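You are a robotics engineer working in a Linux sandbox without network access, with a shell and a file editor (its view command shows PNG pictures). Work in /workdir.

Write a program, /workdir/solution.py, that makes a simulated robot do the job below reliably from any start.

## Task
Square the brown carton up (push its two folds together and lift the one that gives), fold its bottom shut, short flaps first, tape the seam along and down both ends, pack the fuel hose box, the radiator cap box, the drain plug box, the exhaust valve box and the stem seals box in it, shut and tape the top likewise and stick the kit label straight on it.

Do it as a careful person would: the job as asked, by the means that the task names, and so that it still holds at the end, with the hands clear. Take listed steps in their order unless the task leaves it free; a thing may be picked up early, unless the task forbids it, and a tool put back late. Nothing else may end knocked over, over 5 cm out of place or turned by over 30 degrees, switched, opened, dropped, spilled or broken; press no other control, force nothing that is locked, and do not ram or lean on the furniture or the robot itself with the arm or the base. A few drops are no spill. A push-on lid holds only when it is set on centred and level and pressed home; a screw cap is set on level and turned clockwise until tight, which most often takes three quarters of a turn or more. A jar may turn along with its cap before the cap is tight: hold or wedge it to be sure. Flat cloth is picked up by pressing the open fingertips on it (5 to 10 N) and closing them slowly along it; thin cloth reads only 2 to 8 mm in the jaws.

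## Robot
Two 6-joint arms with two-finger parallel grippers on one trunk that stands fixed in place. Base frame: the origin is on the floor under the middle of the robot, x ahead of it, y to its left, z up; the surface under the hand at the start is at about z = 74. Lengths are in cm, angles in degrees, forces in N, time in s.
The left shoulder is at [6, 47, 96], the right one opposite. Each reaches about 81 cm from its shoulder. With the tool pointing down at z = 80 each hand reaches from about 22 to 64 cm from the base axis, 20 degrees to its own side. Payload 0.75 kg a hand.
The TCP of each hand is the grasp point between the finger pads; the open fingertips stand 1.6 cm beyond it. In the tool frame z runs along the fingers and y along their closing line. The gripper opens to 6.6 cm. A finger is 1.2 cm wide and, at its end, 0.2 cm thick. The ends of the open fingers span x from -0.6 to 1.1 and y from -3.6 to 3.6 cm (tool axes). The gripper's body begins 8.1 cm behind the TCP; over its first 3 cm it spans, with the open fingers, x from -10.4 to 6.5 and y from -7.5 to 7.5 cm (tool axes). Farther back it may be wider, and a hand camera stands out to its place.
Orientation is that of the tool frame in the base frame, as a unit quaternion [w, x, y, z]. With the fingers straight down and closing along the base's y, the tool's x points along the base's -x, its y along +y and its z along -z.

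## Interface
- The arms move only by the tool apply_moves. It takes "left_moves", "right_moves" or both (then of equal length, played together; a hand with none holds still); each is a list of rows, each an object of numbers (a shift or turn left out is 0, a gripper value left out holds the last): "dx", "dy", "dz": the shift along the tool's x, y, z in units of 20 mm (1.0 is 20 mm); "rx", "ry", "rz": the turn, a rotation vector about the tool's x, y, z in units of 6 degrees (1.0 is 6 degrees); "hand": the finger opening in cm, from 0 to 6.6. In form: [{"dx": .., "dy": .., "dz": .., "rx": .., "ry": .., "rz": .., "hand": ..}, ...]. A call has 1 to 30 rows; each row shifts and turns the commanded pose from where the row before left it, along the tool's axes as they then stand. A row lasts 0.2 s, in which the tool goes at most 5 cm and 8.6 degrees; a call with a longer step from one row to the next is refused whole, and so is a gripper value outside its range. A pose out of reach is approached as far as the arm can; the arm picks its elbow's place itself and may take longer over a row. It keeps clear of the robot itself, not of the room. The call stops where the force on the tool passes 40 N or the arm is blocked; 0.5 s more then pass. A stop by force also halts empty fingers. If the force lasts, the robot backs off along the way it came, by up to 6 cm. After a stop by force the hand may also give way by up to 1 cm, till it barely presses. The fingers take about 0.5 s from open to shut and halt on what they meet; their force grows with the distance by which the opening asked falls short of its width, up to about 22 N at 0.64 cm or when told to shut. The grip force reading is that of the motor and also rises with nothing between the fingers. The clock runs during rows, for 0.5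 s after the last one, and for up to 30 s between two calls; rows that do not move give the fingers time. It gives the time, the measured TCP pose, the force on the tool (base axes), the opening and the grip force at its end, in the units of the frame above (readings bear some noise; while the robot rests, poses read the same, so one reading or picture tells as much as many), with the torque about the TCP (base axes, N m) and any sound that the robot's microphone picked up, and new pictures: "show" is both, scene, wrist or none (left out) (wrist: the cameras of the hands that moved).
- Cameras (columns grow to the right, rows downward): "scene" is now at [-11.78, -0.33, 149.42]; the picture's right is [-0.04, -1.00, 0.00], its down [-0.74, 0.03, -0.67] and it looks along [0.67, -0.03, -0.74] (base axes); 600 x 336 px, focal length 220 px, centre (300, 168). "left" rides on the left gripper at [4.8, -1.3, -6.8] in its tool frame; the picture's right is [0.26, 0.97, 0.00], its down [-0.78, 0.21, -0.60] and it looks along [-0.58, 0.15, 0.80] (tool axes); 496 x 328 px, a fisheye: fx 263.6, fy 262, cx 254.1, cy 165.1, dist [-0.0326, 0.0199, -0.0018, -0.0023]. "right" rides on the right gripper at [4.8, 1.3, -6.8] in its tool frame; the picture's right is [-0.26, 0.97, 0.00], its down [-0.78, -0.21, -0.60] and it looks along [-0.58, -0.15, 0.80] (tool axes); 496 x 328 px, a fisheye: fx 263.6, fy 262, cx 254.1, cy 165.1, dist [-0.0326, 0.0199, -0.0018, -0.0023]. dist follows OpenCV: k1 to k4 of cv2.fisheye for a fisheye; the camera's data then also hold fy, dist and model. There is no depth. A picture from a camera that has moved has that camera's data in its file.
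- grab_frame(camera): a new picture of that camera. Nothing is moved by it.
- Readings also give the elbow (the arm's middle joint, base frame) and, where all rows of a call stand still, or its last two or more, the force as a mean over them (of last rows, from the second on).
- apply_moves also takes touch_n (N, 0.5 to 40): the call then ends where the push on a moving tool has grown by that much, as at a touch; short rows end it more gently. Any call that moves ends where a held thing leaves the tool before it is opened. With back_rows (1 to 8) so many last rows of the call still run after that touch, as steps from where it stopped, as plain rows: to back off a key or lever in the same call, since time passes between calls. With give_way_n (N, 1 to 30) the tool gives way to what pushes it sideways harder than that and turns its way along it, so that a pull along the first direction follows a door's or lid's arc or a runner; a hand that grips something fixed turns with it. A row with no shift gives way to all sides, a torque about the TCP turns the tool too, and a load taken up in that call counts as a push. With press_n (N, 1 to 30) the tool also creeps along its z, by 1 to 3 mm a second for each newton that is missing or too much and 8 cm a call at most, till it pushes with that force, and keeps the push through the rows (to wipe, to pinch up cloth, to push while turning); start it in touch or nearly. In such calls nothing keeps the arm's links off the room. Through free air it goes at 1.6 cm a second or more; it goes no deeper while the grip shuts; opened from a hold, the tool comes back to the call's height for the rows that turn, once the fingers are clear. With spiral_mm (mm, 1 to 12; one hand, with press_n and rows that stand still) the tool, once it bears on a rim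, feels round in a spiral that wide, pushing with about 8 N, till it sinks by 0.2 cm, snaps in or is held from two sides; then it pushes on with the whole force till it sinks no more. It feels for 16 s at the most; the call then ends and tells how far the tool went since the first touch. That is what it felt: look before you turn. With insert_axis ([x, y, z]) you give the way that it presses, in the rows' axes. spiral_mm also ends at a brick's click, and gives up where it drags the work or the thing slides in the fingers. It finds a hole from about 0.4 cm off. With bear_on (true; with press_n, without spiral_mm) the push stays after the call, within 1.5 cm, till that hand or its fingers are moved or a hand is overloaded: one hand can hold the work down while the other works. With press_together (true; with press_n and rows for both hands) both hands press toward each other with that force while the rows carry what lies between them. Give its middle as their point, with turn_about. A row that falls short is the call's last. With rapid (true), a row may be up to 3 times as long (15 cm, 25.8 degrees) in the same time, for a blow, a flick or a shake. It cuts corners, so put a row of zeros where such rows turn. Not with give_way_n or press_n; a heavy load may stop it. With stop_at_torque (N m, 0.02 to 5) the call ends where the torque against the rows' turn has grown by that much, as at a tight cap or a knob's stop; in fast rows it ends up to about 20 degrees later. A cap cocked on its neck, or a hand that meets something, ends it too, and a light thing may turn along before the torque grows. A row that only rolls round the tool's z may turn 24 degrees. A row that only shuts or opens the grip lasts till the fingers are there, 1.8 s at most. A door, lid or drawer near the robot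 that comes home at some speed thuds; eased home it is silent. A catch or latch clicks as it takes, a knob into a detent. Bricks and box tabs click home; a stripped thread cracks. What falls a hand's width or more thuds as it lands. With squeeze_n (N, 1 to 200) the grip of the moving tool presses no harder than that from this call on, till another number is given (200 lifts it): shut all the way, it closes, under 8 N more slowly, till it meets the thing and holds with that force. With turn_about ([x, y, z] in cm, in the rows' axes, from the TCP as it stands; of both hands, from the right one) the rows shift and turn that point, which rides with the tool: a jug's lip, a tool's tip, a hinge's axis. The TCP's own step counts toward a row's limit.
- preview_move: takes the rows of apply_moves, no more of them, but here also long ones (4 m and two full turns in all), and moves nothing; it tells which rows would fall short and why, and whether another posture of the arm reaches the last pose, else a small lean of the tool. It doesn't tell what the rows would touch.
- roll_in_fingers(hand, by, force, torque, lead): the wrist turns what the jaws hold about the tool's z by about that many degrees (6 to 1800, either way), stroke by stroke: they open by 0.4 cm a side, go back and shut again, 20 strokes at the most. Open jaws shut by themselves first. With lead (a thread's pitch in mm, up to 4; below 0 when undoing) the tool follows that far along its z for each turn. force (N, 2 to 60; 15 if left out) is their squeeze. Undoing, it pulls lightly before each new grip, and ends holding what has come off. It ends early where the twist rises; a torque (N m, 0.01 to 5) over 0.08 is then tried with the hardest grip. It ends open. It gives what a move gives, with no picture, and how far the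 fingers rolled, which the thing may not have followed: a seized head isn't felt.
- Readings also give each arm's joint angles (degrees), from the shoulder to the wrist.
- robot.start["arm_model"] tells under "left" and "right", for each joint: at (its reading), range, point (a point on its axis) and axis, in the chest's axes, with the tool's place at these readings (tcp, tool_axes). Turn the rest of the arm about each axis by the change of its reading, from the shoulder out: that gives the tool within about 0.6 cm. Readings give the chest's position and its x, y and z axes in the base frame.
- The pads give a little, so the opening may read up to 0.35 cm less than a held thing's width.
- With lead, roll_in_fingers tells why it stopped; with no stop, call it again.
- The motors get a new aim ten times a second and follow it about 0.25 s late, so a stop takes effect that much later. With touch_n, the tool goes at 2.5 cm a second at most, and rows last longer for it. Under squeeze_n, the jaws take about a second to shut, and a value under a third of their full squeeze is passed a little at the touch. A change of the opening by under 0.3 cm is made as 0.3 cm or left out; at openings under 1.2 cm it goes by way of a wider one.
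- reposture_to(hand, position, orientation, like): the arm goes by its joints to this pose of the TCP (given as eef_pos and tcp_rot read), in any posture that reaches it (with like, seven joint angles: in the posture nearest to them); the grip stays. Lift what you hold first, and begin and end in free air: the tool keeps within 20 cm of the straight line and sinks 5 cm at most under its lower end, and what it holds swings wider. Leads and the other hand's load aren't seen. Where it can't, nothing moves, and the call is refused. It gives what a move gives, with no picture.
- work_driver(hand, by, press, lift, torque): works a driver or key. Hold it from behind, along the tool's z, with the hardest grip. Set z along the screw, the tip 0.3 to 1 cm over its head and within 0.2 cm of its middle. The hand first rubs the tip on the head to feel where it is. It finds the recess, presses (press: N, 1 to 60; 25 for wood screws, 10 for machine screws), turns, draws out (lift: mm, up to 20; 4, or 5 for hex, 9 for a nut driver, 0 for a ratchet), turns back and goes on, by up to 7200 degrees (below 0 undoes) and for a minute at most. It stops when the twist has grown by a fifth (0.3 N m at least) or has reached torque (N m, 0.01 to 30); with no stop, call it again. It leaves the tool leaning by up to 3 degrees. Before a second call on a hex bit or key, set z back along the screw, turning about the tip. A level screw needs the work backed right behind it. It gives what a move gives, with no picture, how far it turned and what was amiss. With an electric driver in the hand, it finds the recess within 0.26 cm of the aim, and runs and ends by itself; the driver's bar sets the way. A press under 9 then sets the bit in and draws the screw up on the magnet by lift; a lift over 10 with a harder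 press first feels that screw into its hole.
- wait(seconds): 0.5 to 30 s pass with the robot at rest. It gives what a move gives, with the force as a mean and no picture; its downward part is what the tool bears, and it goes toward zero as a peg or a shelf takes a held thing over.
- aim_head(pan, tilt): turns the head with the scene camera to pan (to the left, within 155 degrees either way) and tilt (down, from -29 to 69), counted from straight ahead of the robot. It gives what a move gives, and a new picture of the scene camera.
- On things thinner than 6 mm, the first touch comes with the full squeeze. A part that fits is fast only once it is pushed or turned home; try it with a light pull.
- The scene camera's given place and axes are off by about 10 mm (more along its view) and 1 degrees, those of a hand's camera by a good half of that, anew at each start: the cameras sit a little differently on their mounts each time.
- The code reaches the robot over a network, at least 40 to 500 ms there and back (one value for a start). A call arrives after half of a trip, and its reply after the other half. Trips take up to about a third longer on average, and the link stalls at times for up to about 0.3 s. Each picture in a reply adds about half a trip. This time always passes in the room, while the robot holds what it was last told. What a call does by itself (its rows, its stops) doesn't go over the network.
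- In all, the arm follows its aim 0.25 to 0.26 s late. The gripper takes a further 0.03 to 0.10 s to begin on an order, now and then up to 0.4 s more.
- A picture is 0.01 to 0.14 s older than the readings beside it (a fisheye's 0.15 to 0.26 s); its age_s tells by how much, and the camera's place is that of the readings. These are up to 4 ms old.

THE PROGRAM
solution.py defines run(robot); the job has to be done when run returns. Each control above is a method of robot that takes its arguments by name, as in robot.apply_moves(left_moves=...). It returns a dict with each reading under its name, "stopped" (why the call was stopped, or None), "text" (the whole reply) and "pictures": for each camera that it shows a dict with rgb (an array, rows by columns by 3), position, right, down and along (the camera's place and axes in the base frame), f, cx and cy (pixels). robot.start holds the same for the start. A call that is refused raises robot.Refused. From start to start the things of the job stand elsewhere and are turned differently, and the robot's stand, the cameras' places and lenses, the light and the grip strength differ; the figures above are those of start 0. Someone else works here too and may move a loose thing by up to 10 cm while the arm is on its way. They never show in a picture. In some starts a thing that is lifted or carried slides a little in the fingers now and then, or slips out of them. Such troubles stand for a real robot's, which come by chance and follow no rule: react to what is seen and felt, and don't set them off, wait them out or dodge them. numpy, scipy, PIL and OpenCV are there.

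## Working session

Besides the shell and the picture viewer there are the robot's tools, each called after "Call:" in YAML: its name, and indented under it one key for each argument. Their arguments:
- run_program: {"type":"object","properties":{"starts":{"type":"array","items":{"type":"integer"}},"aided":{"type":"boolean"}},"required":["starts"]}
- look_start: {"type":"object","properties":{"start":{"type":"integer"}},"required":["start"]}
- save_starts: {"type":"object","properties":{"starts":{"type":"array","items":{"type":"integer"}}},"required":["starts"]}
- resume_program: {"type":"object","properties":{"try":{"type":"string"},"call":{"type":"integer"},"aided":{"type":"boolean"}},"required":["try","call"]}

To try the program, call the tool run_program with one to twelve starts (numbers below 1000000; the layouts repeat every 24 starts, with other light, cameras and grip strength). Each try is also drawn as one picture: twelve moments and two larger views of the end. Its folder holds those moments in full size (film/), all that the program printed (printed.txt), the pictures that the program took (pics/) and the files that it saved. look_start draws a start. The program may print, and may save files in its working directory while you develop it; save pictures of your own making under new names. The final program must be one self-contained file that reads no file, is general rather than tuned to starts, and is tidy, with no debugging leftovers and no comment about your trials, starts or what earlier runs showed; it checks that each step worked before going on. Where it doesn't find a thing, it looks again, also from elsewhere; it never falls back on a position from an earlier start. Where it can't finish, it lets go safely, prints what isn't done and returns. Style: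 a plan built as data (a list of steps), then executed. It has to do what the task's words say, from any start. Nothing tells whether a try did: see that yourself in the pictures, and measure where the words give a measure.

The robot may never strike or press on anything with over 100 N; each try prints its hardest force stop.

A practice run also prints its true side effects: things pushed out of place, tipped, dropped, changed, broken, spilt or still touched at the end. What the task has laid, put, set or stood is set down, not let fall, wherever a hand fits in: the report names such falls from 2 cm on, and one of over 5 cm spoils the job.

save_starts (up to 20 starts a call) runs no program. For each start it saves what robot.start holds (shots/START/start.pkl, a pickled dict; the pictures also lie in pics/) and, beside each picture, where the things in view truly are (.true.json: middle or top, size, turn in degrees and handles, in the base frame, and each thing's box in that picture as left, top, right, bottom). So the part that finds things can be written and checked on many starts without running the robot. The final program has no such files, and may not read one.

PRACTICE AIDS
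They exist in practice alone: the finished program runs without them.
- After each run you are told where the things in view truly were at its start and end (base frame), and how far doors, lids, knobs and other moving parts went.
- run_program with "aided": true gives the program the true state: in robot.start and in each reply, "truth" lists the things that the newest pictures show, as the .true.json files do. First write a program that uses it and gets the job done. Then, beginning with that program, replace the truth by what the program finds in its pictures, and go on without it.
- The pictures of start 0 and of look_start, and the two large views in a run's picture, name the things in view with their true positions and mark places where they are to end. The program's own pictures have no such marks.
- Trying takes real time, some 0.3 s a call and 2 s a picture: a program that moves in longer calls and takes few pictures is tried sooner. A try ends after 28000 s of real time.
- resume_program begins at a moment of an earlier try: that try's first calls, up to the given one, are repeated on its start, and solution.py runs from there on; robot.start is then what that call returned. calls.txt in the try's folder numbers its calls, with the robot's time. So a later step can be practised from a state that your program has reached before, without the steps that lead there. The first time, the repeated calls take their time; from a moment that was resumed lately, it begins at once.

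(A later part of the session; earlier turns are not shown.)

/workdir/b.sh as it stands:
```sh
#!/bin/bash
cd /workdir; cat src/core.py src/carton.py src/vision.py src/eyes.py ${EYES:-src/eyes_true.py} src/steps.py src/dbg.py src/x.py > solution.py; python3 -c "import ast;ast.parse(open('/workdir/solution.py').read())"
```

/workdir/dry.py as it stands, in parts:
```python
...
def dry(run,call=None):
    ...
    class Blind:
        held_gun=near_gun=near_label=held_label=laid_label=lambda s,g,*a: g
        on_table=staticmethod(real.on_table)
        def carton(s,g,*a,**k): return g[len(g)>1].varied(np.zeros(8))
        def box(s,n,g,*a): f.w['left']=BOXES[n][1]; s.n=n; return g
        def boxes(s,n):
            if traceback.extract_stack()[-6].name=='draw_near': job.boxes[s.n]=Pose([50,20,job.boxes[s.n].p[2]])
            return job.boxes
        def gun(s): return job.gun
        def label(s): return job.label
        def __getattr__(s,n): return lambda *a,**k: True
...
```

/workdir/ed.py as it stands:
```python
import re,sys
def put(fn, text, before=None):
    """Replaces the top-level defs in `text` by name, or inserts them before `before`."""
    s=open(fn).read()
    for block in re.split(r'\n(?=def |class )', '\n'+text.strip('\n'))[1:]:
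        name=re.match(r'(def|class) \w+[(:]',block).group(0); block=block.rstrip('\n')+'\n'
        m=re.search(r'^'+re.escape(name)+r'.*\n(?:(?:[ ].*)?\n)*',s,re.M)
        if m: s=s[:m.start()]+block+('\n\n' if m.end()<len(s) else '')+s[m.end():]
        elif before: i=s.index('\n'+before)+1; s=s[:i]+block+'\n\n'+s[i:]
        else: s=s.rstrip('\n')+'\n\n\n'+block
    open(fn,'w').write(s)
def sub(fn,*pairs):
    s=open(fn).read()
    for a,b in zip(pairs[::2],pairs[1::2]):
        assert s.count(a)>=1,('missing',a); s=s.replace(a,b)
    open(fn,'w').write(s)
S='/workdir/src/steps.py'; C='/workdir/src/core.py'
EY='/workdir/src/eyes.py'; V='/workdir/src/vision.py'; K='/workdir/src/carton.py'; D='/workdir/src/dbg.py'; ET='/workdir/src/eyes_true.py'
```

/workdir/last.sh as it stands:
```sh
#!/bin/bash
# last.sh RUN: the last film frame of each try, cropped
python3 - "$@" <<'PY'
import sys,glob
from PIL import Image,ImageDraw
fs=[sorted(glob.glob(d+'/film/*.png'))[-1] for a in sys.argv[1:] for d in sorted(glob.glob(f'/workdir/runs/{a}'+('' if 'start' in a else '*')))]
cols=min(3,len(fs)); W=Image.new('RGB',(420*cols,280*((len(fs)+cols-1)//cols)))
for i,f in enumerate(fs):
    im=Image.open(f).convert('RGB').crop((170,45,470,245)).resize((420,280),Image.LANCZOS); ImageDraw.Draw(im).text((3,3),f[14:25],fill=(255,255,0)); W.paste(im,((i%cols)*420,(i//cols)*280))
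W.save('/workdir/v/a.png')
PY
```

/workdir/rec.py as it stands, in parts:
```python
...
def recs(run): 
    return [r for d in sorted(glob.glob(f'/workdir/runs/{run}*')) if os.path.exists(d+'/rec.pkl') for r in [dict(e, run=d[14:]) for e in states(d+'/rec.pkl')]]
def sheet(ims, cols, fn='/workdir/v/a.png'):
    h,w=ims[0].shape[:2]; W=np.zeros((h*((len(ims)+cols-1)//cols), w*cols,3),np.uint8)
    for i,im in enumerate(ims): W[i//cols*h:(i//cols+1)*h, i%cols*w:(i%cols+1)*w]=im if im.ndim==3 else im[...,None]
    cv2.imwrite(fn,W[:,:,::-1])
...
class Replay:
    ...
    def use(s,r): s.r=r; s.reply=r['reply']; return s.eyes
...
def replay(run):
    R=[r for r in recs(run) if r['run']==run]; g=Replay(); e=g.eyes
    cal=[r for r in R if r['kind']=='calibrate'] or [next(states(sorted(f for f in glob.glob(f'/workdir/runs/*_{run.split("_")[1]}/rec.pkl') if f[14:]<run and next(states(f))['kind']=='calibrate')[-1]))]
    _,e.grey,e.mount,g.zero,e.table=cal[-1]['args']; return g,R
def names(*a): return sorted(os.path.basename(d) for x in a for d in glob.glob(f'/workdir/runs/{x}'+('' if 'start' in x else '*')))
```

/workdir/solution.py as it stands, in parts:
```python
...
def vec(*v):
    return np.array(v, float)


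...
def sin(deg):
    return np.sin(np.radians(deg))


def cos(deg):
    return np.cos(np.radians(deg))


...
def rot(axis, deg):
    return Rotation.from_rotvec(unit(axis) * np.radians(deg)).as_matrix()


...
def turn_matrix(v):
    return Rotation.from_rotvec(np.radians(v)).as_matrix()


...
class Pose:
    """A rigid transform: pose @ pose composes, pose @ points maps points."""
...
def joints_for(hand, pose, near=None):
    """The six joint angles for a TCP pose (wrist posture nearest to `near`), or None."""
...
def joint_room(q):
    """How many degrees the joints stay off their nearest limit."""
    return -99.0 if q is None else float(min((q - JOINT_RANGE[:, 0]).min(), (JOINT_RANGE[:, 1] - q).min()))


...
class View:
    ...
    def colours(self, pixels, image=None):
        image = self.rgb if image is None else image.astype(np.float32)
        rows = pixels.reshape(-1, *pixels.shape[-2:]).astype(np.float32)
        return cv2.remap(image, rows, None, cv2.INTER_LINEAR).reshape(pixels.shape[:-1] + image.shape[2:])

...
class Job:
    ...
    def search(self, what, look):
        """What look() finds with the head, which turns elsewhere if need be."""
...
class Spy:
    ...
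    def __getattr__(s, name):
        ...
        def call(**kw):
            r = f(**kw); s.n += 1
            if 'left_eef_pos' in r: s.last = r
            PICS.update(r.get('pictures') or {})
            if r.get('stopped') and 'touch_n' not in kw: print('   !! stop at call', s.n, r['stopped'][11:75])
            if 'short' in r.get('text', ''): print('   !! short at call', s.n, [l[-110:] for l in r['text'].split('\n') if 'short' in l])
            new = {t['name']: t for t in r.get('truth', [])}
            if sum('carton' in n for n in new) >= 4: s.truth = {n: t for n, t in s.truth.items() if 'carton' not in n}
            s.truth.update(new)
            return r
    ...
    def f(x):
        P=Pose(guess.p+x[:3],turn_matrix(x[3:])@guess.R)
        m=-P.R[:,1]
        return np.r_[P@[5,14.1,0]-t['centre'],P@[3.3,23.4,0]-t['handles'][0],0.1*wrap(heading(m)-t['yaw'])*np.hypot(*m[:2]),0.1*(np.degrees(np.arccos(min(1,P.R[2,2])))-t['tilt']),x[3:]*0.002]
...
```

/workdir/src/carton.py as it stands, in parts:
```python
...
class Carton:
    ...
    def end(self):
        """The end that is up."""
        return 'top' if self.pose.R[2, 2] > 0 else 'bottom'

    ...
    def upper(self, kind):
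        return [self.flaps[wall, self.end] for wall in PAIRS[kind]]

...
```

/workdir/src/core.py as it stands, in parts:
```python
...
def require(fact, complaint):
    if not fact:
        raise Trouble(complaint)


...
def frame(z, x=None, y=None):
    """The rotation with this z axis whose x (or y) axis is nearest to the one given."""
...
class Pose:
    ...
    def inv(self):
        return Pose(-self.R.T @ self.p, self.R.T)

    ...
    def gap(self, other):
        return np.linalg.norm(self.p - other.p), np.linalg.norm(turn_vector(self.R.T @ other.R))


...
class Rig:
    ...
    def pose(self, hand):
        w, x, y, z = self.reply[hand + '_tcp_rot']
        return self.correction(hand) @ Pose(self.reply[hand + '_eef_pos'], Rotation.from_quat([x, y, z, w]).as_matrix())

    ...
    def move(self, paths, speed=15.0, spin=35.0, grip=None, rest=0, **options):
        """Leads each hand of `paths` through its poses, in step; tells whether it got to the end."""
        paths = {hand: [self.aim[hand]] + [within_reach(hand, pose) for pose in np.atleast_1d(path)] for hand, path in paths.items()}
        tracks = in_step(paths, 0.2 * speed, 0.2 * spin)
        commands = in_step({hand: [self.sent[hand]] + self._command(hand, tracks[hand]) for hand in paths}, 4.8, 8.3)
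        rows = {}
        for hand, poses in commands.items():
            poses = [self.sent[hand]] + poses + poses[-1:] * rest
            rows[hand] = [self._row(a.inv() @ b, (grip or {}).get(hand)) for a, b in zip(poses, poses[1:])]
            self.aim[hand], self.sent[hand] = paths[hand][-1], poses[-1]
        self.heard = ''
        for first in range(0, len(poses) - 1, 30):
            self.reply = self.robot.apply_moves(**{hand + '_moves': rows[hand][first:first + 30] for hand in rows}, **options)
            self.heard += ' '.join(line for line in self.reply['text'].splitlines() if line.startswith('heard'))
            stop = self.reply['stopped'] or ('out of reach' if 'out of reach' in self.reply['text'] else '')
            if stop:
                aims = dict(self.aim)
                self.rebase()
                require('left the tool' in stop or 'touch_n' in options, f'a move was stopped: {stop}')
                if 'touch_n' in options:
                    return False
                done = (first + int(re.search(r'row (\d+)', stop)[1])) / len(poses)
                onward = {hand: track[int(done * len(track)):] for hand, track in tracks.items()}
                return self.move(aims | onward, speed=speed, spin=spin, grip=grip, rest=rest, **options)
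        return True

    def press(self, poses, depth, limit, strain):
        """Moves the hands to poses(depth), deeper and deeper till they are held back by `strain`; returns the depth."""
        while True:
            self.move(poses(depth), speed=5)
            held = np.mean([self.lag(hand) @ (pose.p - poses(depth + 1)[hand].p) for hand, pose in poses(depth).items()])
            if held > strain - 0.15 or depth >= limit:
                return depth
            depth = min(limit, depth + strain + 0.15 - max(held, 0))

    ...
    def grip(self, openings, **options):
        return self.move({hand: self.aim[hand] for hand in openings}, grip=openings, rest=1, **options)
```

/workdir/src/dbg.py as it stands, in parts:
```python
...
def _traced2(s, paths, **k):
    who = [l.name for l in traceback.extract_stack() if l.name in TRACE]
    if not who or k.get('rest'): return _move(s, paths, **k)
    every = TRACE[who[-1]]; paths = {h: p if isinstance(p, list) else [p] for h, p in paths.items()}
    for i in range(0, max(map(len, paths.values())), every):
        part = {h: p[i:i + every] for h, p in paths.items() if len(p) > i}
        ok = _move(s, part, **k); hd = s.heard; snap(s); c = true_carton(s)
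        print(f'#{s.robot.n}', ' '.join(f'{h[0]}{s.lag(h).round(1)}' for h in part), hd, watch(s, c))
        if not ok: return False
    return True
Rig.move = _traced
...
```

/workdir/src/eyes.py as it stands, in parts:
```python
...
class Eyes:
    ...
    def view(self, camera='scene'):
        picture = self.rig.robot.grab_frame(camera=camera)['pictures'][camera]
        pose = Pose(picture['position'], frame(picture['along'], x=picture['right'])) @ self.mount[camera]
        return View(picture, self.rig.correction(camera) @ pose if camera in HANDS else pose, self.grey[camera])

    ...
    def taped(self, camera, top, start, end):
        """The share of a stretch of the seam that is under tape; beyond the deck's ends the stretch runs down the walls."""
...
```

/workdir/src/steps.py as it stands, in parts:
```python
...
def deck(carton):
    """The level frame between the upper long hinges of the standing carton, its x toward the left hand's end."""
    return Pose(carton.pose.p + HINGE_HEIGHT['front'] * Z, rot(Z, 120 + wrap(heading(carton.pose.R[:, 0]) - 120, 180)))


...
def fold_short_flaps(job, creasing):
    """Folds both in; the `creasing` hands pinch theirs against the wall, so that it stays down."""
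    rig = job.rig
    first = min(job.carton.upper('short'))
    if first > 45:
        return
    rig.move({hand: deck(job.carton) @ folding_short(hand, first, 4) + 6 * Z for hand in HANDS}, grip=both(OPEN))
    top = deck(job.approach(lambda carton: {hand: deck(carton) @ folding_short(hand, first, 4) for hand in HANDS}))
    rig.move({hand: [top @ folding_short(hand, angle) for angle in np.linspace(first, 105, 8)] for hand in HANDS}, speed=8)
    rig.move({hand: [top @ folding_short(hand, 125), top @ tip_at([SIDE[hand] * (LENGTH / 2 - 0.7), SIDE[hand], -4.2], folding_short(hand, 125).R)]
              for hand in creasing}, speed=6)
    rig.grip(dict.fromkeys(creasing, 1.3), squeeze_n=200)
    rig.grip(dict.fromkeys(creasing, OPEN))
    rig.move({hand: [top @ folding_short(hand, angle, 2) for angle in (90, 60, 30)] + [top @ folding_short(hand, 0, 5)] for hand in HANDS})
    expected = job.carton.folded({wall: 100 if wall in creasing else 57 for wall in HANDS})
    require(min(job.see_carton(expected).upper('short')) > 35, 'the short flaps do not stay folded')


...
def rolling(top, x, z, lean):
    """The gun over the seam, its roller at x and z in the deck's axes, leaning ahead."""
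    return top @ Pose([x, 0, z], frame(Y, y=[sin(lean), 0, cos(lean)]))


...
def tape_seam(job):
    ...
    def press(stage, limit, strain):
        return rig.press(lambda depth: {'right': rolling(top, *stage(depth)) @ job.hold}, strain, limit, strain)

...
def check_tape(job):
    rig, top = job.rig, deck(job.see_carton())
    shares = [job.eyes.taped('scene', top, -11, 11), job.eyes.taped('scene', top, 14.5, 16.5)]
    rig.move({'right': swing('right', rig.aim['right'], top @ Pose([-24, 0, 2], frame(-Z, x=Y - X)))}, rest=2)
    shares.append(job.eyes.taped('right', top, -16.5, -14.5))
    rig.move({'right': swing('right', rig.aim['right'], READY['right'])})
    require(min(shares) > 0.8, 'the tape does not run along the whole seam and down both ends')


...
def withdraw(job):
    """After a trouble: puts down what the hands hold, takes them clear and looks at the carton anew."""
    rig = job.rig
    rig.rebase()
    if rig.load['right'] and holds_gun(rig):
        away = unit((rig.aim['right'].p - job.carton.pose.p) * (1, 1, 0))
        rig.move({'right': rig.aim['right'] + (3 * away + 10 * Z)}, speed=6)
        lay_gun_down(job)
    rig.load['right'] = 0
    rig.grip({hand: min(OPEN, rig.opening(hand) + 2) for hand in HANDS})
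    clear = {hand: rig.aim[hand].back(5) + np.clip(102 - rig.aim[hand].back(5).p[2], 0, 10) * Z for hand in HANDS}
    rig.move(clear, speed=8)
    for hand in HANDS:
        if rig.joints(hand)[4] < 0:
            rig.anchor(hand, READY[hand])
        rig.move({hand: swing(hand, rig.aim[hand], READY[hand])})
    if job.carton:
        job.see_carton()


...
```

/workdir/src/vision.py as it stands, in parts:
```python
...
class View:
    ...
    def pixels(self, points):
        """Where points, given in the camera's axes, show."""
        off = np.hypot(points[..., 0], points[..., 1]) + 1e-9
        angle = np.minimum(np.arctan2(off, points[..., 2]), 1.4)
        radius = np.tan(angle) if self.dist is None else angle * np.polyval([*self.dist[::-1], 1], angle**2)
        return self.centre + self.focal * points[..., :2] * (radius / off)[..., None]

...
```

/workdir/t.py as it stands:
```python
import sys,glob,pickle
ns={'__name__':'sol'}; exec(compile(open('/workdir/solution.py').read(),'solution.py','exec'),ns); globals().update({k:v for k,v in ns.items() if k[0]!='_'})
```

```bash
cd /workdir && cat > tf.py <<'E'
from rec import *
ims=[]
for run in names(*sys.argv[1:]):
    g,R=replay(run)
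    for r in R:
        if r['kind']=='taped' and r['args'][0]=='right':
            e=g.use(r); v=e.view('right'); cam,top,a,b=r['args']
            im=np.clip(v.rgb*140,0,255).astype(np.uint8).copy()
            run_=np.arange(a,b,0.25); x=np.clip(run_,-12.35,12.35)
            pts=np.column_stack([x,0*x,-np.abs(run_-x)])[:,None]+np.outer(np.arange(-6,6.1,3),Y)
            for u,w in v.pixels(v.pose.inv()@(top@pts[[0,-1]])).reshape(-1,2).astype(int): cv2.circle(im,(int(u),int(w)),1,(0,255,255),-1)
            ims.append(im); print(run,e.taped(*r['args']))
sheet(ims,3)
E
python3 tf.py 094
```

```text
094_start1 0.0
094_start1 0.0
094_start2 0.0
094_start4 0.0
094_start4 0.0
```

View /workdir/v/a.png

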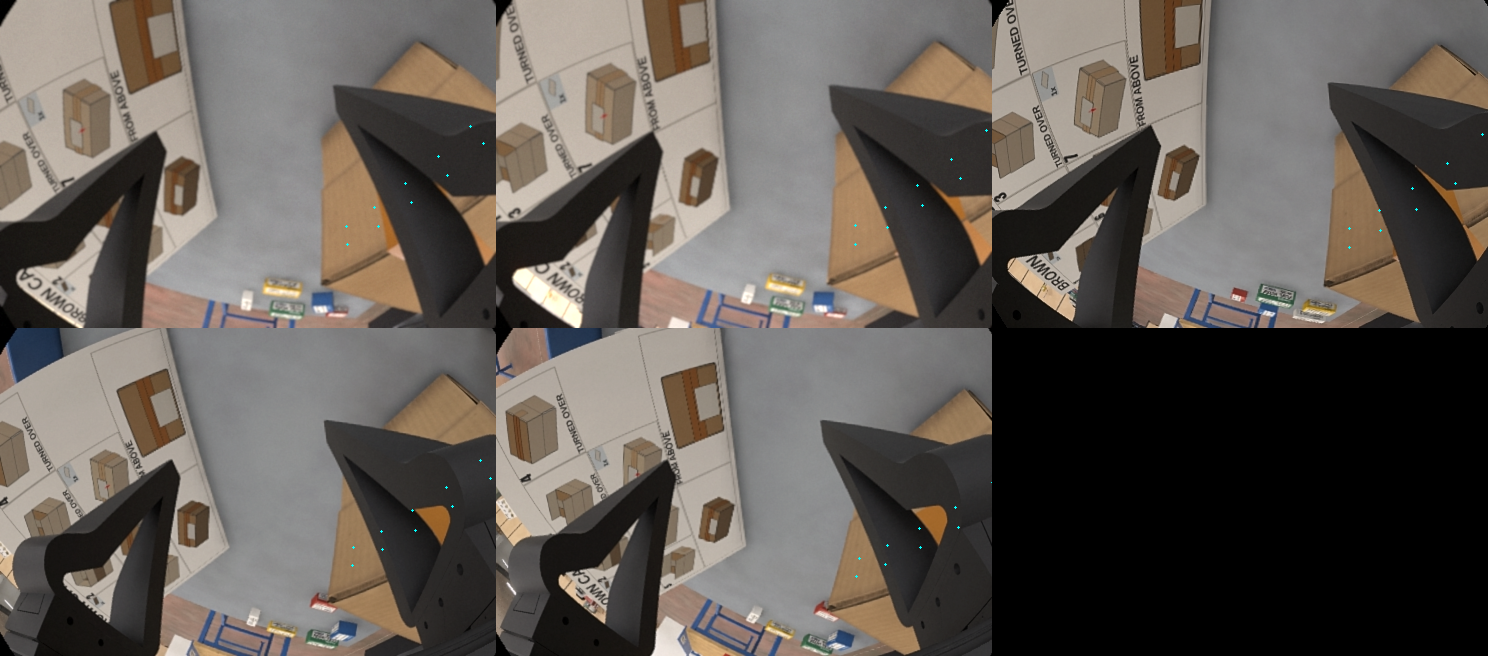

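```bash
cd /workdir && sed -n '197,209p' runs/094_start5/calls.txt | cut -c1-260; sed -n '315,325p' runs/094_start2/calls.txt | cut -c1-260; sed -n '/withdrawn/,$p' runs/094_start2/printed.txt | cut -c1-150 | head -40; ./last.sh 094
```

```text
197 380.4 s grab_frame
198 380.7 s grab_frame
199 382.2 s apply_moves
200 383.8 s apply_moves
201 384.8 s reposture_to
202 385.8 s reposture_to
203 386.8 s reposture_to
204 387.7 s reposture_to
205 390.2 s apply_moves
206 391.8 s apply_moves
207 392.7 s reposture_to
208 393.6 s reposture_to
209 393.8 s grab_frame
315 627.7 s grab_frame
316 629.5 s apply_moves
317 631.0 s apply_moves
318 631.9 s reposture_to
319 632.8 s reposture_to
320 633.7 s reposture_to
321 634.7 s reposture_to
322 637.2 s apply_moves
323 639.1 s apply_moves
324 640.0 s reposture_to
325 640.9 s reposture_to
@286 t564 withdrawn
     T: p [38.2 -6.7 87.6] yaw 156 tilt 180 sq 88 B[f90 r96 b90 l98] T[] 
@289 t564 3 turn_for_taping
@289 t564 3 fold_short_flaps
  push_long_flaps:1467 l e [ 0.2 -0.3  2.2] F [ 3 -2 13] w2.9  r e [0.2 0.5 2.1] F [ 1  0 16] w2.9   
     T: p [38.2 -6.6 87.6] yaw 156 tilt 180 sq 88 B[f90 b90 l98] T[] 
@295 t580 3 push_long_flaps
  hold_seam:1487 l e [-0.1 -0.4  1.7] F [-5  2 14] w6.6   
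  hold_seam:1487 l e [-0.3 -0.7  2.5] F [-8  1 21] w6.6   
     T: p [37.9 -7.4 87.6] yaw 156 tilt 180 sq 88 B[f90 b90 l98] T[f6] 
@303 t596 3 hold_seam
@310 t624 3 take_gun
  gun at [-18.9   0.4   4.3] eye [-0.3  0.8 -0.5] hold [ 3.1 18.2  0.1] -57 0.63
  gun at [-16.6  -1.1  -3.7] eye [-0.1  0.8 -0.6] hold [ 3.2 18.2  0.1] -57 0.63
  tape_seam:1260 l e [ 0.  -0.6  2.6] F [-6  9 16] w6.6   
   !! stop at call 317 row 4 (right hand): the arm was blocked; the commanded pose is n
TROUBLE tape_seam:1261 press:1249 press:296 a move was stopped: stopped in row 4 (right hand): the arm was blocked; the commanded pose is now the meas
   !! stop at call 323 row 6 (right hand): the arm was blocked; the commanded pose is n
TROUBLE withdraw:1503 lay_gun_down:1288 a move was stopped: stopped in row 6 (right hand): the arm was blocked; the commanded pose is now the measured
@325 t641 withdrawn
GAVE UP
END call 325                                                                                                                                          
```

View /workdir/v/a.png

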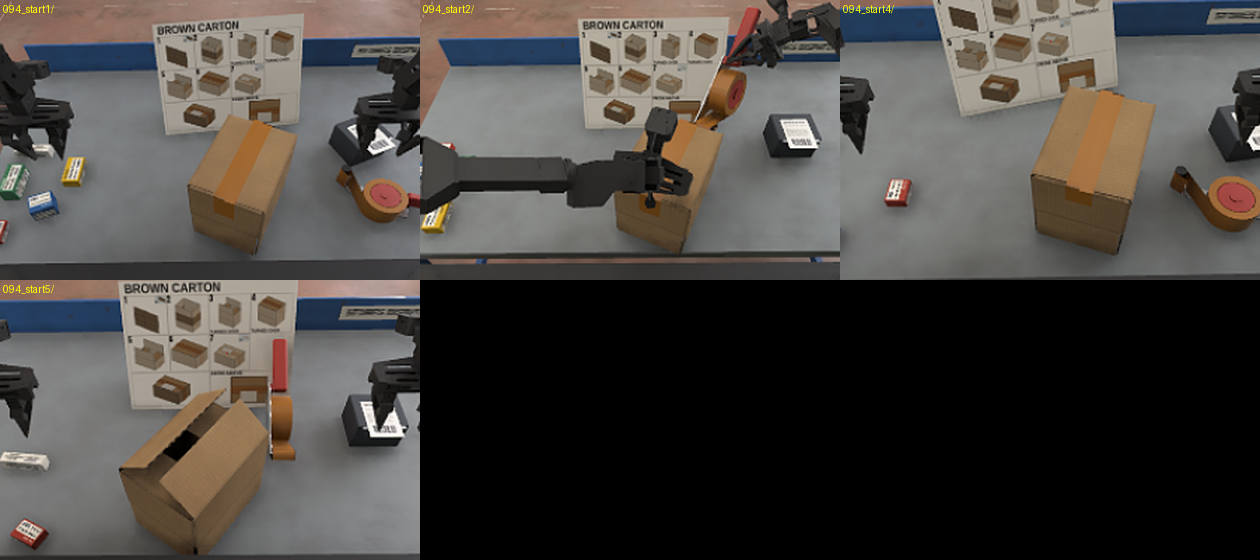

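```bash
cd /workdir && grep -n touch_n src/steps.py; python3 - <<'E'
from ed import *
sub(C,'''                require('left the tool' in stop or 'touch_n' in options, f'a move was stopped: {stop}')
                if 'touch_n' in options:
                    return False
''','''                if 'left the tool' not in stop:
                    near = all(self.aim[hand].gap(aims[hand])[0] < 5 for hand in paths)
                    require('blocked' in stop and near and speed > 1.5, f'a move was stopped: {stop}')
                    speed = 1.5
''','''rest=rest, **options)
        return True
''','''rest=rest, **options)
''','through its poses, in step; tells whether it got to the end."""','through its poses, in step."""','self.move(poses(depth), speed=5)','self.move(poses(depth), speed=4)',
'        return self.move({hand: self.aim[hand] for hand in openings}','        self.move({hand: self.aim[hand] for hand in openings}')
sub(S,"@ job.hold}, strain, limit, strain)","@ job.hold}, 1, limit, strain)","frame(-Z, x=Y - X)))}, rest=2)","frame(-Z, x=Y - X)))}, grip={'right': 0}, rest=2)",
"    if first > 45:\n","    if first > 45 or max(job.carton.upper('long')) > 35:\n",
"""        rig.move({'right': rig.aim['right'] + (3 * away + 10 * Z)}, speed=6)
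""","""        rig.move({'right': [rig.aim['right'] + (2 * away + 10 * Z), rolling(deck(job.carton), -5, 8, 0) @ job.hold + -14 * Y]}, speed=6)
""")
sub(D,"        if not ok: return False\n","")
E
./b.sh && ./dry.py 091; grep -h '^@' runs/094_start[1245]/printed.txt | grep -E 'lay_gun|take_gun' | tr '\n' ' '
```

```text
dry ok 091_start1 847
dry ok 091_start2 881
dry ok 091_start4 858
dry ok 091_start5 831
@206 t397 3 take_gun @252 t493 3 lay_gun_down @293 t579 3 take_gun @339 t676 3 lay_gun_down @219 t436 3 take_gun @269 t536 3 lay_gun_down @310 t624 3 take_gun @211 t442 3 take_gun @264 t551 3 lay_gun_down @305 t644 3 take_gun @354 t749 3 lay_gun_down @193 t376 3 take_gun 
```

Call:
resume_program:
  try: "094_start1"
  call: 252
  aided: true

```text
start 1: the program ran to its end; ended at 705 s after 106 calls; force stops 0; side effects: none; picture: runs/095_start1/film.png
truly, at the start (base frame, cm): fuel hose box middle [43.6, 32.1, 76.0], turned -37.0 degrees; brown carton inside top [41.0, -3.5, 82.8], turned -104.0 degrees; radiator cap box middle [38.1, 45.1, 76.0], turned 112.0 degrees; drain plug box middle [34.7, 22.9, 75.3], turned 1.0 degrees; exhaust valve box middle [52.3, 15.8, 75.4], turned 106.0 degrees; stem seals box middle [31.3, 31.8, 75.1], turned 11.0 degrees; kit label middle [55.9, -44.1, 81.5], turned -66.0 degrees; brown carton back wall middle [41.4, -21.1, 75.2], turned to 178.0 degrees (shut 90.0, open 0.0); brown carton back bottom flap middle [32.2, -18.8, 75.2], turned to 0.0 degrees (shut 90.0, open 0.0); brown carton front bottom flap middle [36.3, -2.3, 74.2], turned to 0.0 degrees (shut 90.0, open 0.0); brown carton back top flap middle [50.5, -23.3, 75.2], turned to 0.0 degrees (shut 90.0, open 0.0); brown carton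 left wall middle [46.2, -1.1, 74.9], turned to 2.0 degrees (shut 90.0, open 0.0); brown carton left bottom flap middle [37.5, 1.0, 74.9], turned to 0.0 degrees (shut 90.0, open 0.0); brown carton front top flap middle [54.5, -6.8, 74.2], turned to 0.0 degrees (shut 90.0, open 0.0); brown carton left top flap middle [54.9, -3.3, 74.9], turned to 0.0 degrees (shut 90.0, open 0.0); red tape gun middle [37.1, -47.2, 76.9], turned 70.0 degrees
truly, at the end (base frame, cm): brown carton middle [34.6, -15.3, 87.6], turned -24.0 degrees; fuel hose box middle [46.4, 55.5, 76.0], turned 0.0 degrees; brown carton inside top [38.0, -7.3, 92.1], turned -24.0 degrees; radiator cap box middle [38.1, 45.1, 76.0], turned 112.0 degrees; drain plug box middle [50.3, 39.6, 75.3], turned 0.0 degrees; exhaust valve box middle [58.5, 53.5, 75.4], turned 90.0 degrees; stem seals box middle [30.6, 55.7, 75.1], turned 0.0 degrees; kit label middle [55.9, -44.1, 81.5], turned -66.0 degrees; brown carton front bottom flap middle [36.3, -11.3, 92.7], turned to 90.4 degrees (shut 90.0, open 0.0); red tape gun middle [37.0, -47.7, 76.9], turned 71.0 degrees; brown carton front top flap middle [34.6, -15.2, 78.3], turned to 1.3 degrees (shut 90.0, open 0.0); brown carton left bottom flap middle [31.0, -4.4, 91.8], turned to 97.6 degrees (shut 90.0, open 0.0); brown carton back bottom flap middle [40.4, -3.6, 92.7], turned to 90.3 degrees (shut 90.0, open 0.0); brown carton left wall middle [27.2, -2.5, 87.6], turned to 87.8 degrees (shut 90.0, open 0.0); brown carton back wall middle [42.1, 0.4, 87.6], turned to 92.2 degrees (shut 90.0, open 0.0); label feeder middle [58.3, -43.0, 77.7], turned -66.0 degrees
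truly, parts that move: brown carton back wall turns from 90 (shut) to 0 (open) degrees: 178 at the start, 64.2 to 178 on the way, 92.2 at the end; brown carton back bottom flap turns from 90 (shut) to 0 (open) degrees: 0 at the start, -6.5 to 90.4 on the way, 90.3 at the end; brown carton front bottom flap turns from 90 (shut) to 0 (open) degrees: 0 at the start, -1.4 to 90.6 on the way, 90.4 at the end; brown carton back top flap turns from 90 (shut) to 0 (open) degrees: 0 at the start, -4.1 to 2.4 on the way, 0.5 at the end; brown carton left wall turns from 90 (shut) to 0 (open) degrees: 2 at the start, 2 to 115.8 on the way, 87.8 at the end; brown carton left bottom flap turns from 90 (shut) to 0 (open) degrees: 0 at the start, -10 to 167.3 on the way, 97.6 at the end; brown carton front top flap turns from 90 (shut) to 0 (open) degrees: 0 at the start, -0.5 to 6.3 on the way, 1.3 at the end; brown carton left top flap turns from 90 (shut) to 0 (open) degrees: 0 at the start, -0.2 to 0 on the way, -0.2 at the end
```

Call:
resume_program:
  try: "094_start2"
  call: 269
  aided: true

```text
start 2: the program ran to its end; ended at 675 s after 68 calls; force stops 0; side effects: none; picture: runs/096_start2/film.png
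truly, at the start (base frame, cm): brown carton middle [47.2, 3.3, 74.2], turned -96.0 degrees; fuel hose box middle [49.7, 32.6, 76.0], turned -1.0 degrees; brown carton inside top [42.7, 3.8, 82.8], turned -96.0 degrees; radiator cap box middle [42.2, 21.4, 76.0], turned -96.0 degrees; drain plug box middle [32.1, 23.6, 75.3], turned -151.0 degrees; exhaust valve box middle [61.5, 33.3, 75.4], turned -142.0 degrees; stem seals box middle [51.0, 25.0, 75.1], turned 68.0 degrees; kit label middle [58.5, -45.5, 81.5], turned -90.0 degrees; brown carton back bottom flap middle [36.0, -12.6, 75.2], turned to 0.0 degrees (shut 90.0, open 0.0); brown carton back wall middle [45.3, -13.6, 75.2], turned to 178.0 degrees (shut 90.0, open 0.0); brown carton front bottom flap middle [37.8, 4.3, 74.2], turned to 0.0 degrees (shut 90.0, open 0.0); brown carton left bottom flap middle [38.6, 7.8, 74.9], turned to 0.0 degrees (shut 90.0, open 0.0); brown carton left wall middle [47.5, 6.8, 74.9], turned to 2.0 degrees (shut 90.0, open 0.0); brown carton back top flap middle [54.6, -14.6, 75.2], turned to 0.0 degrees (shut 90.0, open 0.0); brown carton left top flap middle [56.5, 5.8, 74.9], turned to 0.0 degrees (shut 90.0, open 0.0); brown carton front top flap middle [56.5, 2.2, 74.2], turned to 0.0 degrees (shut 90.0, open 0.0)
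truly, at the end (base frame, cm): brown carton middle [35.4, -15.4, 87.6], turned -24.0 degrees; fuel hose box middle [49.6, 48.2, 76.0], turned 1.0 degrees; brown carton inside top [38.9, -7.5, 92.1], turned -24.0 degrees; radiator cap box middle [49.4, 60.6, 76.0], turned -90.0 degrees; drain plug box middle [35.5, 52.1, 75.3], turned -180.0 degrees; exhaust valve box middle [35.2, 62.1, 75.4], turned -180.0 degrees; stem seals box middle [59.4, 58.4, 75.1], turned 90.0 degrees; kit label middle [58.5, -45.5, 81.5], turned -90.0 degrees; brown carton front bottom flap middle [37.2, -11.4, 92.7], turned to 90.4 degrees (shut 90.0, open 0.0); red tape gun middle [35.1, -44.8, 76.9], turned 90.0 degrees; brown carton front top flap middle [35.5, -15.3, 78.3], turned to 1.4 degrees (shut 90.0, open 0.0); brown carton left bottom flap middle [31.9, -4.5, 91.7], turned to 97.7 degrees (shut 90.0, open 0.0); brown carton back bottom flap middle [41.1, -3.7, 92.7], turned to 90.4 degrees (shut 90.0, open 0.0); brown carton left wall middle [28.0, -2.7, 87.6], turned to 88.1 degrees (shut 90.0, open 0.0); brown carton back wall middle [42.9, 0.3, 87.6], turned to 91.9 degrees (shut 90.0, open 0.0); brown carton left top flap middle [28.0, -2.7, 78.7], turned to 0.0 degrees (shut 90.0, open 0.0)
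truly, parts that move: brown carton back bottom flap turns from 90 (shut) to 0 (open) degrees: 0 at the start, -5.1 to 90.5 on the way, 90.4 at the end; brown carton back wall turns from 90 (shut) to 0 (open) degrees: 178 at the start, 74.8 to 178 on the way, 91.9 at the end; brown carton front bottom flap turns from 90 (shut) to 0 (open) degrees: 0 at the start, -1.5 to 90.6 on the way, 90.4 at the end; brown carton left bottom flap turns from 90 (shut) to 0 (open) degrees: 0 at the start, -11.1 to 166.7 on the way, 97.7 at the end; brown carton left wall turns from 90 (shut) to 0 (open) degrees: 2 at the start, 2 to 105.2 on the way, 88.1 at the end; brown carton back top flap turns from 90 (shut) to 0 (open) degrees: 0 at the start, -4.4 to 1.7 on the way, -4.4 at the end; brown carton left top flap turns from 90 (shut) to 0 (open) degrees: 0 at the start, 0 to 0 on the way, 0 at the end; brown carton front top flap turns from 90 (shut) to 0 (open) degrees: 0 at the start, -0.7 to 6 on the way, 1.4 at the end
```

```bash
cd /workdir && for r in runs/095* runs/096*; do echo == $r; cut -c1-160 $r/printed.txt | sed 's/  */ /g' | grep -v '^ *$' | head -70; done
```

```text
== runs/095_start1
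resumed 0.11000000000001364 (252, 13) ../094_start1/state3.pkl
 T: p [37.1 -6.2 87.6] yaw 153 tilt 180 sq 88 B[f90 b90 l98] T[] 
 taped -11 1.0
 taped 14.5 1.0
 taped -16.5 0.0
TROUBLE check_tape:1303 the tape does not run along the whole seam and down both ends
 T: p [37.1 -6.2 87.6] yaw 153 tilt 180 sq 88 B[f90 b90 l98] T[] 
@269 t520 withdrawn
 T: p [37.1 -6.2 87.6] yaw 153 tilt 180 sq 88 B[f90 b90 l98] T[] 
@272 t520 3 turn_for_taping
@272 t520 3 fold_short_flaps
 push_long_flaps:1466 l e [-0.1 -0.3 0.9] F [-1 0 6] w2.9 r e [0.1 0.2 0.6] F [2 1 6] w3.0 
 push_long_flaps:1467 l e [-0. -0.6 2.3] F [ 2 -2 15] w2.9 r e [0.4 0.5 2.1] F [ 2 1 16] w2.9 
 T: p [37. -6.3 87.6] yaw 153 tilt 180 sq 88 B[f90 b90 l98] T[] 
@278 t535 3 push_long_flaps
 hold_seam:1487 l e [-0. -0.4 1.8] F [-2 0 14] w6.5 
 hold_seam:1487 l e [-0.2 -0.7 2.5] F [-5 0 20] w6.6 
 T: p [36.7 -6.9 87.6] yaw 153 tilt 180 sq 88 B[f90 b90 l98] T[f6] 
@286 t551 3 hold_seam
@293 t577 3 take_gun
 gun at [-18.3 -2.9 4.3] eye [ 0.4 0. -0.5] hold [ 3.3 18.5 -0.4] -38 0.6
 gun at [-17.3 -3.3 -4.5] eye [ 0.8 0.6 -0.3] hold [ 3.3 18.5 -0.3] -39 0.69
 tape_seam:1260 l e [-0.2 -0.5 2.5] F [-6 9 14] w6.6 
 tape_seam:1261 r e [ 0.6 -1. -0.1] F [18 1 -2] w2.2 heard: rip 
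 tape_seam:1261 r e [ 0.6 -1.1 -0.1] F [18 2 -3] w2.4 
 tape_seam:1261 r e [ 1. -1.8 -0.1] F [21 0 -2] w2.4 
 tape_seam:1261 r e [ 1.3 -2.1 -0.1] F [22 -2 -2] w2.4 
 tape_seam:1262 r e [ 1.1 -1.6 -0.2] F [-6 -8 -9] w2.4 heard: rip 
 tape_seam:1264 l e [ 0.5 -0.4 2.6] F [ 4 -8 10] w6.6 
 gun at [-11.1 0.6 2.4] eye [ 0.8 1. -0.3] hold [ 3.3 18.9 -0.5] -41 0.73
 tape_seam:1266 r e [-0.4 -0.1 2. ] F [8 2 8] w2.2 heard: rip 
 tape_seam:1267 r e [-0.2 -0.3 2. ] F [6 3 8] w2.2 heard: rip, rip 
 tape_seam:1271 l e [ 0. -0.5 1.9] F [ 4 -4 15] w3.0 
 tape_seam:1271 l e [ 0.1 -0.6 2.5] F [ 6 -4 20] w2.9 
 tape_seam:1272 r e [-0.2 0.1 -0.2] F [ 4 -9 -5] w2.2 heard: rip, rip, rip, rip 
 gun at [18.6 -0.6 1.8] eye [-0.4 0.4 -0.3] hold [ 3.2 18.8 -0.4] -42 0.49
 tape_seam:1274 l e [ 0. -0.4 2.6] F [ 5 -4 12] w2.9 
 tape_seam:1276 r e [-0.7 0.1 -0.4] F [-5 9 -4] w2.2 heard: rip 
 tape_seam:1276 r e [-0.8 0.2 -0.4] F [-6 11 -4] w2.3 
 tape_seam:1277 r e [-0.6 0.2 -0.1] F [-4 3 -1] w2.3 heard: rip 
 tape_seam:1278 r e [-0.1 0. 0.4] F [ 0 -1 -8] w2.2 heard: snap 
 gun at [-8.2 12.3 8.6] eye [ 0.2 0.3 -0.5] hold [ 3.2 19.1 -0.4] -41 0.53
 tape_seam:1281 l e [-0.2 -0.5 2.6] F [-4 3 14] w2.9 
@333 t653 3 tape_seam
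@341 t677 3 lay_gun_down
 T: p [38.3 -7.4 87.6] yaw 156 tilt 180 sq 88 B[f90 r93 b90 l98] T[] 
 taped -11 1.0
 taped 14.5 1.0
 taped -16.5 0.0
TROUBLE check_tape:1303 the tape does not run along the whole seam and down both ends
 T: p [38.3 -7.4 87.6] yaw 156 tilt 180 sq 88 B[f90 b90 l98] T[] 
@358 t703 withdrawn
GAVE UP
END call 358 
== runs/096_start2
resumed 0.07000000000000384 (269, 13) ../094_start2/state3.pkl
 T: p [38.2 -6.7 87.6] yaw 156 tilt 180 sq 88 B[f90 r96 b90 l98] T[] 
 taped -11 1.0
 taped 14.5 1.0
 taped -16.5 0.0
TROUBLE check_tape:1303 the tape does not run along the whole seam and down both ends
 T: p [38.2 -6.7 87.6] yaw 156 tilt 180 sq 88 B[f90 b90 l98] T[] 
@286 t563 withdrawn
 T: p [38.2 -6.7 87.6] yaw 156 tilt 180 sq 88 B[f90 b90 l98] T[] 
@289 t563 3 turn_for_taping
@289 t563 3 fold_short_flaps
 push_long_flaps:1467 l e [ 0.2 -0.3 2.2] F [ 2 -2 14] w2.9 r e [0.3 0.4 2.1] F [ 0 1 17] w2.9 
 T: p [38.2 -6.7 87.6] yaw 156 tilt 180 sq 88 B[f90 b90 l98] T[] 
@295 t578 3 push_long_flaps
 hold_seam:1487 l e [-0.1 -0.4 1.7] F [-4 0 16] w6.6 
 hold_seam:1487 l e [-0.2 -0.6 2.5] F [-6 2 20] w6.6 
 T: p [37.9 -7.4 87.6] yaw 156 tilt 180 sq 88 B[f90 b90 l98] T[f6] 
@303 t594 3 hold_seam
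@310 t621 3 take_gun
 gun at [-18.9 0.6 4.2] eye [-0.3 0.8 -0.4] hold [ 3.2 18.3 0.1] -57 0.64
 gun at [-16.8 -1.3 -3.7] eye [-0.1 1.2 -0.6] hold [ 3.1 18.3 0.1] -58 0.61
 tape_seam:1260 l e [-0.1 -0.6 2.5] F [-6 9 14] w6.6 
 !! stop at call 317 row 4 (right hand): the arm was blocked; the commanded pose is n
TROUBLE tape_seam:1261 press:1249 press:296 a move was stopped: stopped in row 4 (right hand): the arm was blocked; the commanded pose is now the measured
 T: p [39.2 -7.6 87.6] yaw 156 tilt 180 sq 88 B[f90 b90 l98] T[] 
@337 t672 withdrawn
GAVE UP
END call 337 
```

```bash
cd /workdir && python3 tf.py 095 096; python3 - <<'E'
from rec import *
R=recs('096')
for r in R:
    if r['n'] in (315,): print({k:v for k,v in r['reply'].items() if 'right' in k})
E
ls runs/096_start2/pics | tail -14 | tr '\n' ' '
```

```text
095_start1 0.0
095_start1 0.0
096_start2 0.0
{'right_eef_pos': [64.59, -18.74, 102.48], 'right_tcp_rot': [0.25, -0.314, 0.796, 0.452], 'right_force': [-10.9, -1.6, -6.5], 'right_torque': [-0.11, -0.15, -0.09], 'right_gripper_width': 2.17, 'right_grasp_force': 33.4, 'right_joint angles': [10.8, 52.6, 0.0, 33.1, 60.0, 76.2, -37.9], 'right_elbow': [32.98, -41.89, 109.5], "right joints allow a turn about the tool's z of": [210.0, -130.0]}
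354_scene.json 354_scene.png 356_right.json 356_right.png 357_scene.json 357_scene.png 371_scene.json 371_scene.png 377_scene.json 377_scene.png 378_left.json 378_left.png 379_right.json 379_right.png 
```

View /workdir/v/a.png

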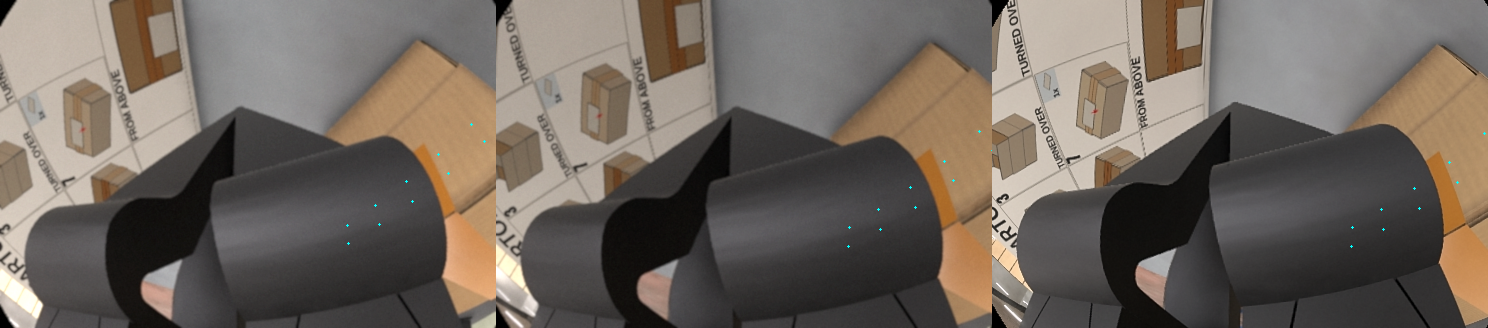

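```bash
cd /workdir && python3 - <<'E'
from rec import *
ims=[]
for run,k in (('096_start2',1),('094_start5',1),('094_start2',1)):
    g,R=replay(run); H=[r for r in R if r['kind']=='held_gun'][k]
    print(run,H['n'],H['reply']['right_eef_pos'],H['reply']['right_joint angles'],H['reply']['right_force'])
    ims.append(cv2.resize(H['pics']['scene']['rgb'][20:184,220:468],None,fx=2,fy=2,interpolation=cv2.INTER_CUBIC)); 
    print([ (n,t['centre']) for n,t in H['truth'].items() if 'leaf' in n or 'sheet' in n])
for run in ('094_start1','094_start4'):
    g,R=replay(run)
    for H in [r for r in R if r['kind']=='held_gun'][1::5]: print(run,H['n'],H['reply']['right_eef_pos'],H['reply']['right_joint angles'],H['reply']['right_force'])
sheet(ims,3)
E
```

```text
096_start2 315 [64.59, -18.74, 102.48] [10.8, 52.6, 0.0, 33.1, 60.0, 76.2, -37.9] [-10.9, -1.6, -6.5]
[('leaflet', [78.9, -5.0, 87.3])]
094_start5 198 [62.5, -17.74, 103.71] [12.3, 42.6, 0.0, 50.2, 62.8, 68.8, -46.7] [0.3, 1.6, -2.8]
[('leaflet', [73.9, 0.0, 87.3])]
094_start2 224 [60.96, -19.19, 102.44] [11.4, 38.0, 0.0, 60.0, 62.9, 67.1, -46.0] [-5.4, -0.8, -3.2]
[('leaflet', [78.9, -5.0, 87.3])]
094_start1 211 [60.86, -18.9, 102.44] [13.7, 47.7, 0.0, 34.6, 46.2, 83.8, -34.8] [-9.5, -2.4, -6.6]
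094_start1 298 [62.23, -19.37, 102.14] [12.6, 49.5, 0.0, 32.9, 48.0, 82.1, -37.5] [-12.3, -2.6, -7.1]
094_start4 216 [60.91, -18.36, 102.28] [12.1, 42.6, 0.0, 50.8, 59.6, 73.7, -47.8] [-11.3, -1.2, -6.0]
094_start4 310 [64.19, -17.85, 102.38] [12.9, 50.4, 0.0, 34.4, 53.5, 74.3, -41.2] [-10.9, -2.0, -5.6]
```

View /workdir/v/a.png

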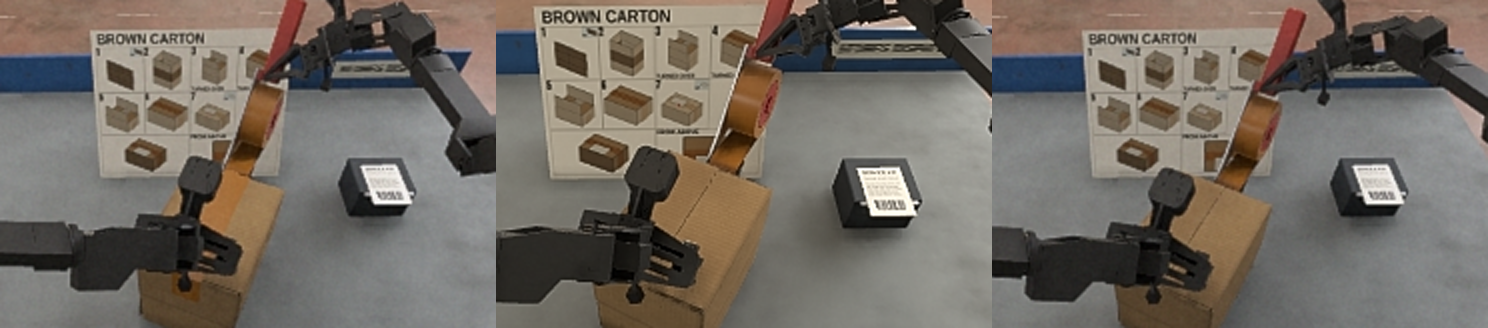

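```bash
cd /workdir && python3 - <<'E'
from rec import *
g,R=replay('094_start2'); r=[r for r in R if r['kind']=='taped' and r['args'][0]=='right'][0]
e=g.use(r); v=e.view('right'); cam=g.pose('right').inv()@v.pose; top=r['args'][1]
dark=(v.rgb.max(-1)<0.55).astype(np.uint8); dark[:80]=0; dark=cv2.morphologyEx(dark,cv2.MORPH_OPEN,np.ones((9,9),np.uint8)); dark=cv2.morphologyEx(dark,cv2.MORPH_CLOSE,np.ones((45,45),np.uint8)); dark[[0,-1]]=1; dark[:,[0,-1]]=1
free=cv2.distanceTransform(1-dark,cv2.DIST_L2,3)
pts=np.array([(-12.35,y,z) for y in np.arange(-6,6.1,1) for z in (-2,-4.2)]); out=[]
for x,y,z,h,t in product((-19,-21,-23),(0,3,6,9),(3,6,9),range(90,181,10),(0,15)):
    d=rot(Z,h)@X; P=Pose([x,y,z],frame(-Z*cos(t)+X*sin(t),x=d)); C_=P@cam
    m=v.colours(v.pixels(C_.inv()@pts),free).min()
    room=min(joint_room(joints_for('right',T@P)) for T in (top,Pose([38,-6,84.3],rot(Z,150)),Pose([36,2,92.7],rot(Z,145))))
    if room>12: out.append((round(float(m)),x,y,z,h,t,round(room),C_.p.round().tolist()))
print(*sorted(out)[::-1][:8],sep='\n')
E
python3 - <<'E'
import sys; sys.path.insert(0,'/workdir')
from ed import *
sub(D,"""if r.get('stopped') and 'touch_n' not in kw: print('   !! stop at call', s.n, r['stopped'][11:75])""","""if r.get('stopped'):
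                print('   !! stop at call', s.n, r['stopped'][11:75])
                if 'blocked' in r['stopped']:
                    h = 'left' if 'left hand' in r['stopped'] else 'right'; n = int(re.search(r'row (\\d+)', r['stopped'])[1])
                    if len(kw[h + '_moves']) < 30:
                        P = s.job.rig.sent[h]; L = [P.p]
                        for w in kw[h + '_moves'][::-1]: P = P @ Pose(2 * vec(w['dx'], w['dy'], w['dz']), turn_matrix(6 * vec(w['rx'], w['ry'], w['rz']))).inv(); L.insert(0, P.p)
                        print('     cmd', *L[max(0, n - 4):n + 1], 'was', was[h + '_eef_pos'], 'is', r[h + '_eef_pos'], r[h + '_force'], round(r['clock'] - was['clock'], 1))""","r = f(**kw); s.n += 1","was = s.last; r = f(**kw); s.n += 1")
E
cd /workdir; ./b.sh; sed -i "s/^UNTIL = .*/UNTIL = '3 lay_gun'/" solution.py
```

```text
(55, -23, 9, 6, 150, 0, 17, [-26.0, 12.0, 13.0])
(54, -21, 9, 6, 150, 0, 27, [-24.0, 12.0, 13.0])
(53, -19, 9, 3, 140, 0, 34, [-21.0, 13.0, 10.0])
(52, -19, 9, 6, 140, 0, 32, [-21.0, 13.0, 13.0])
(52, -19, 9, 3, 130, 15, 21, [-22.0, 13.0, 9.0])
(50, -21, 9, 3, 150, 0, 31, [-24.0, 12.0, 10.0])
(46, -21, 9, 3, 140, 0, 31, [-23.0, 13.0, 10.0])
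(44, -21, 6, 3, 160, 0, 18, [-24.0, 9.0, 10.0])
```

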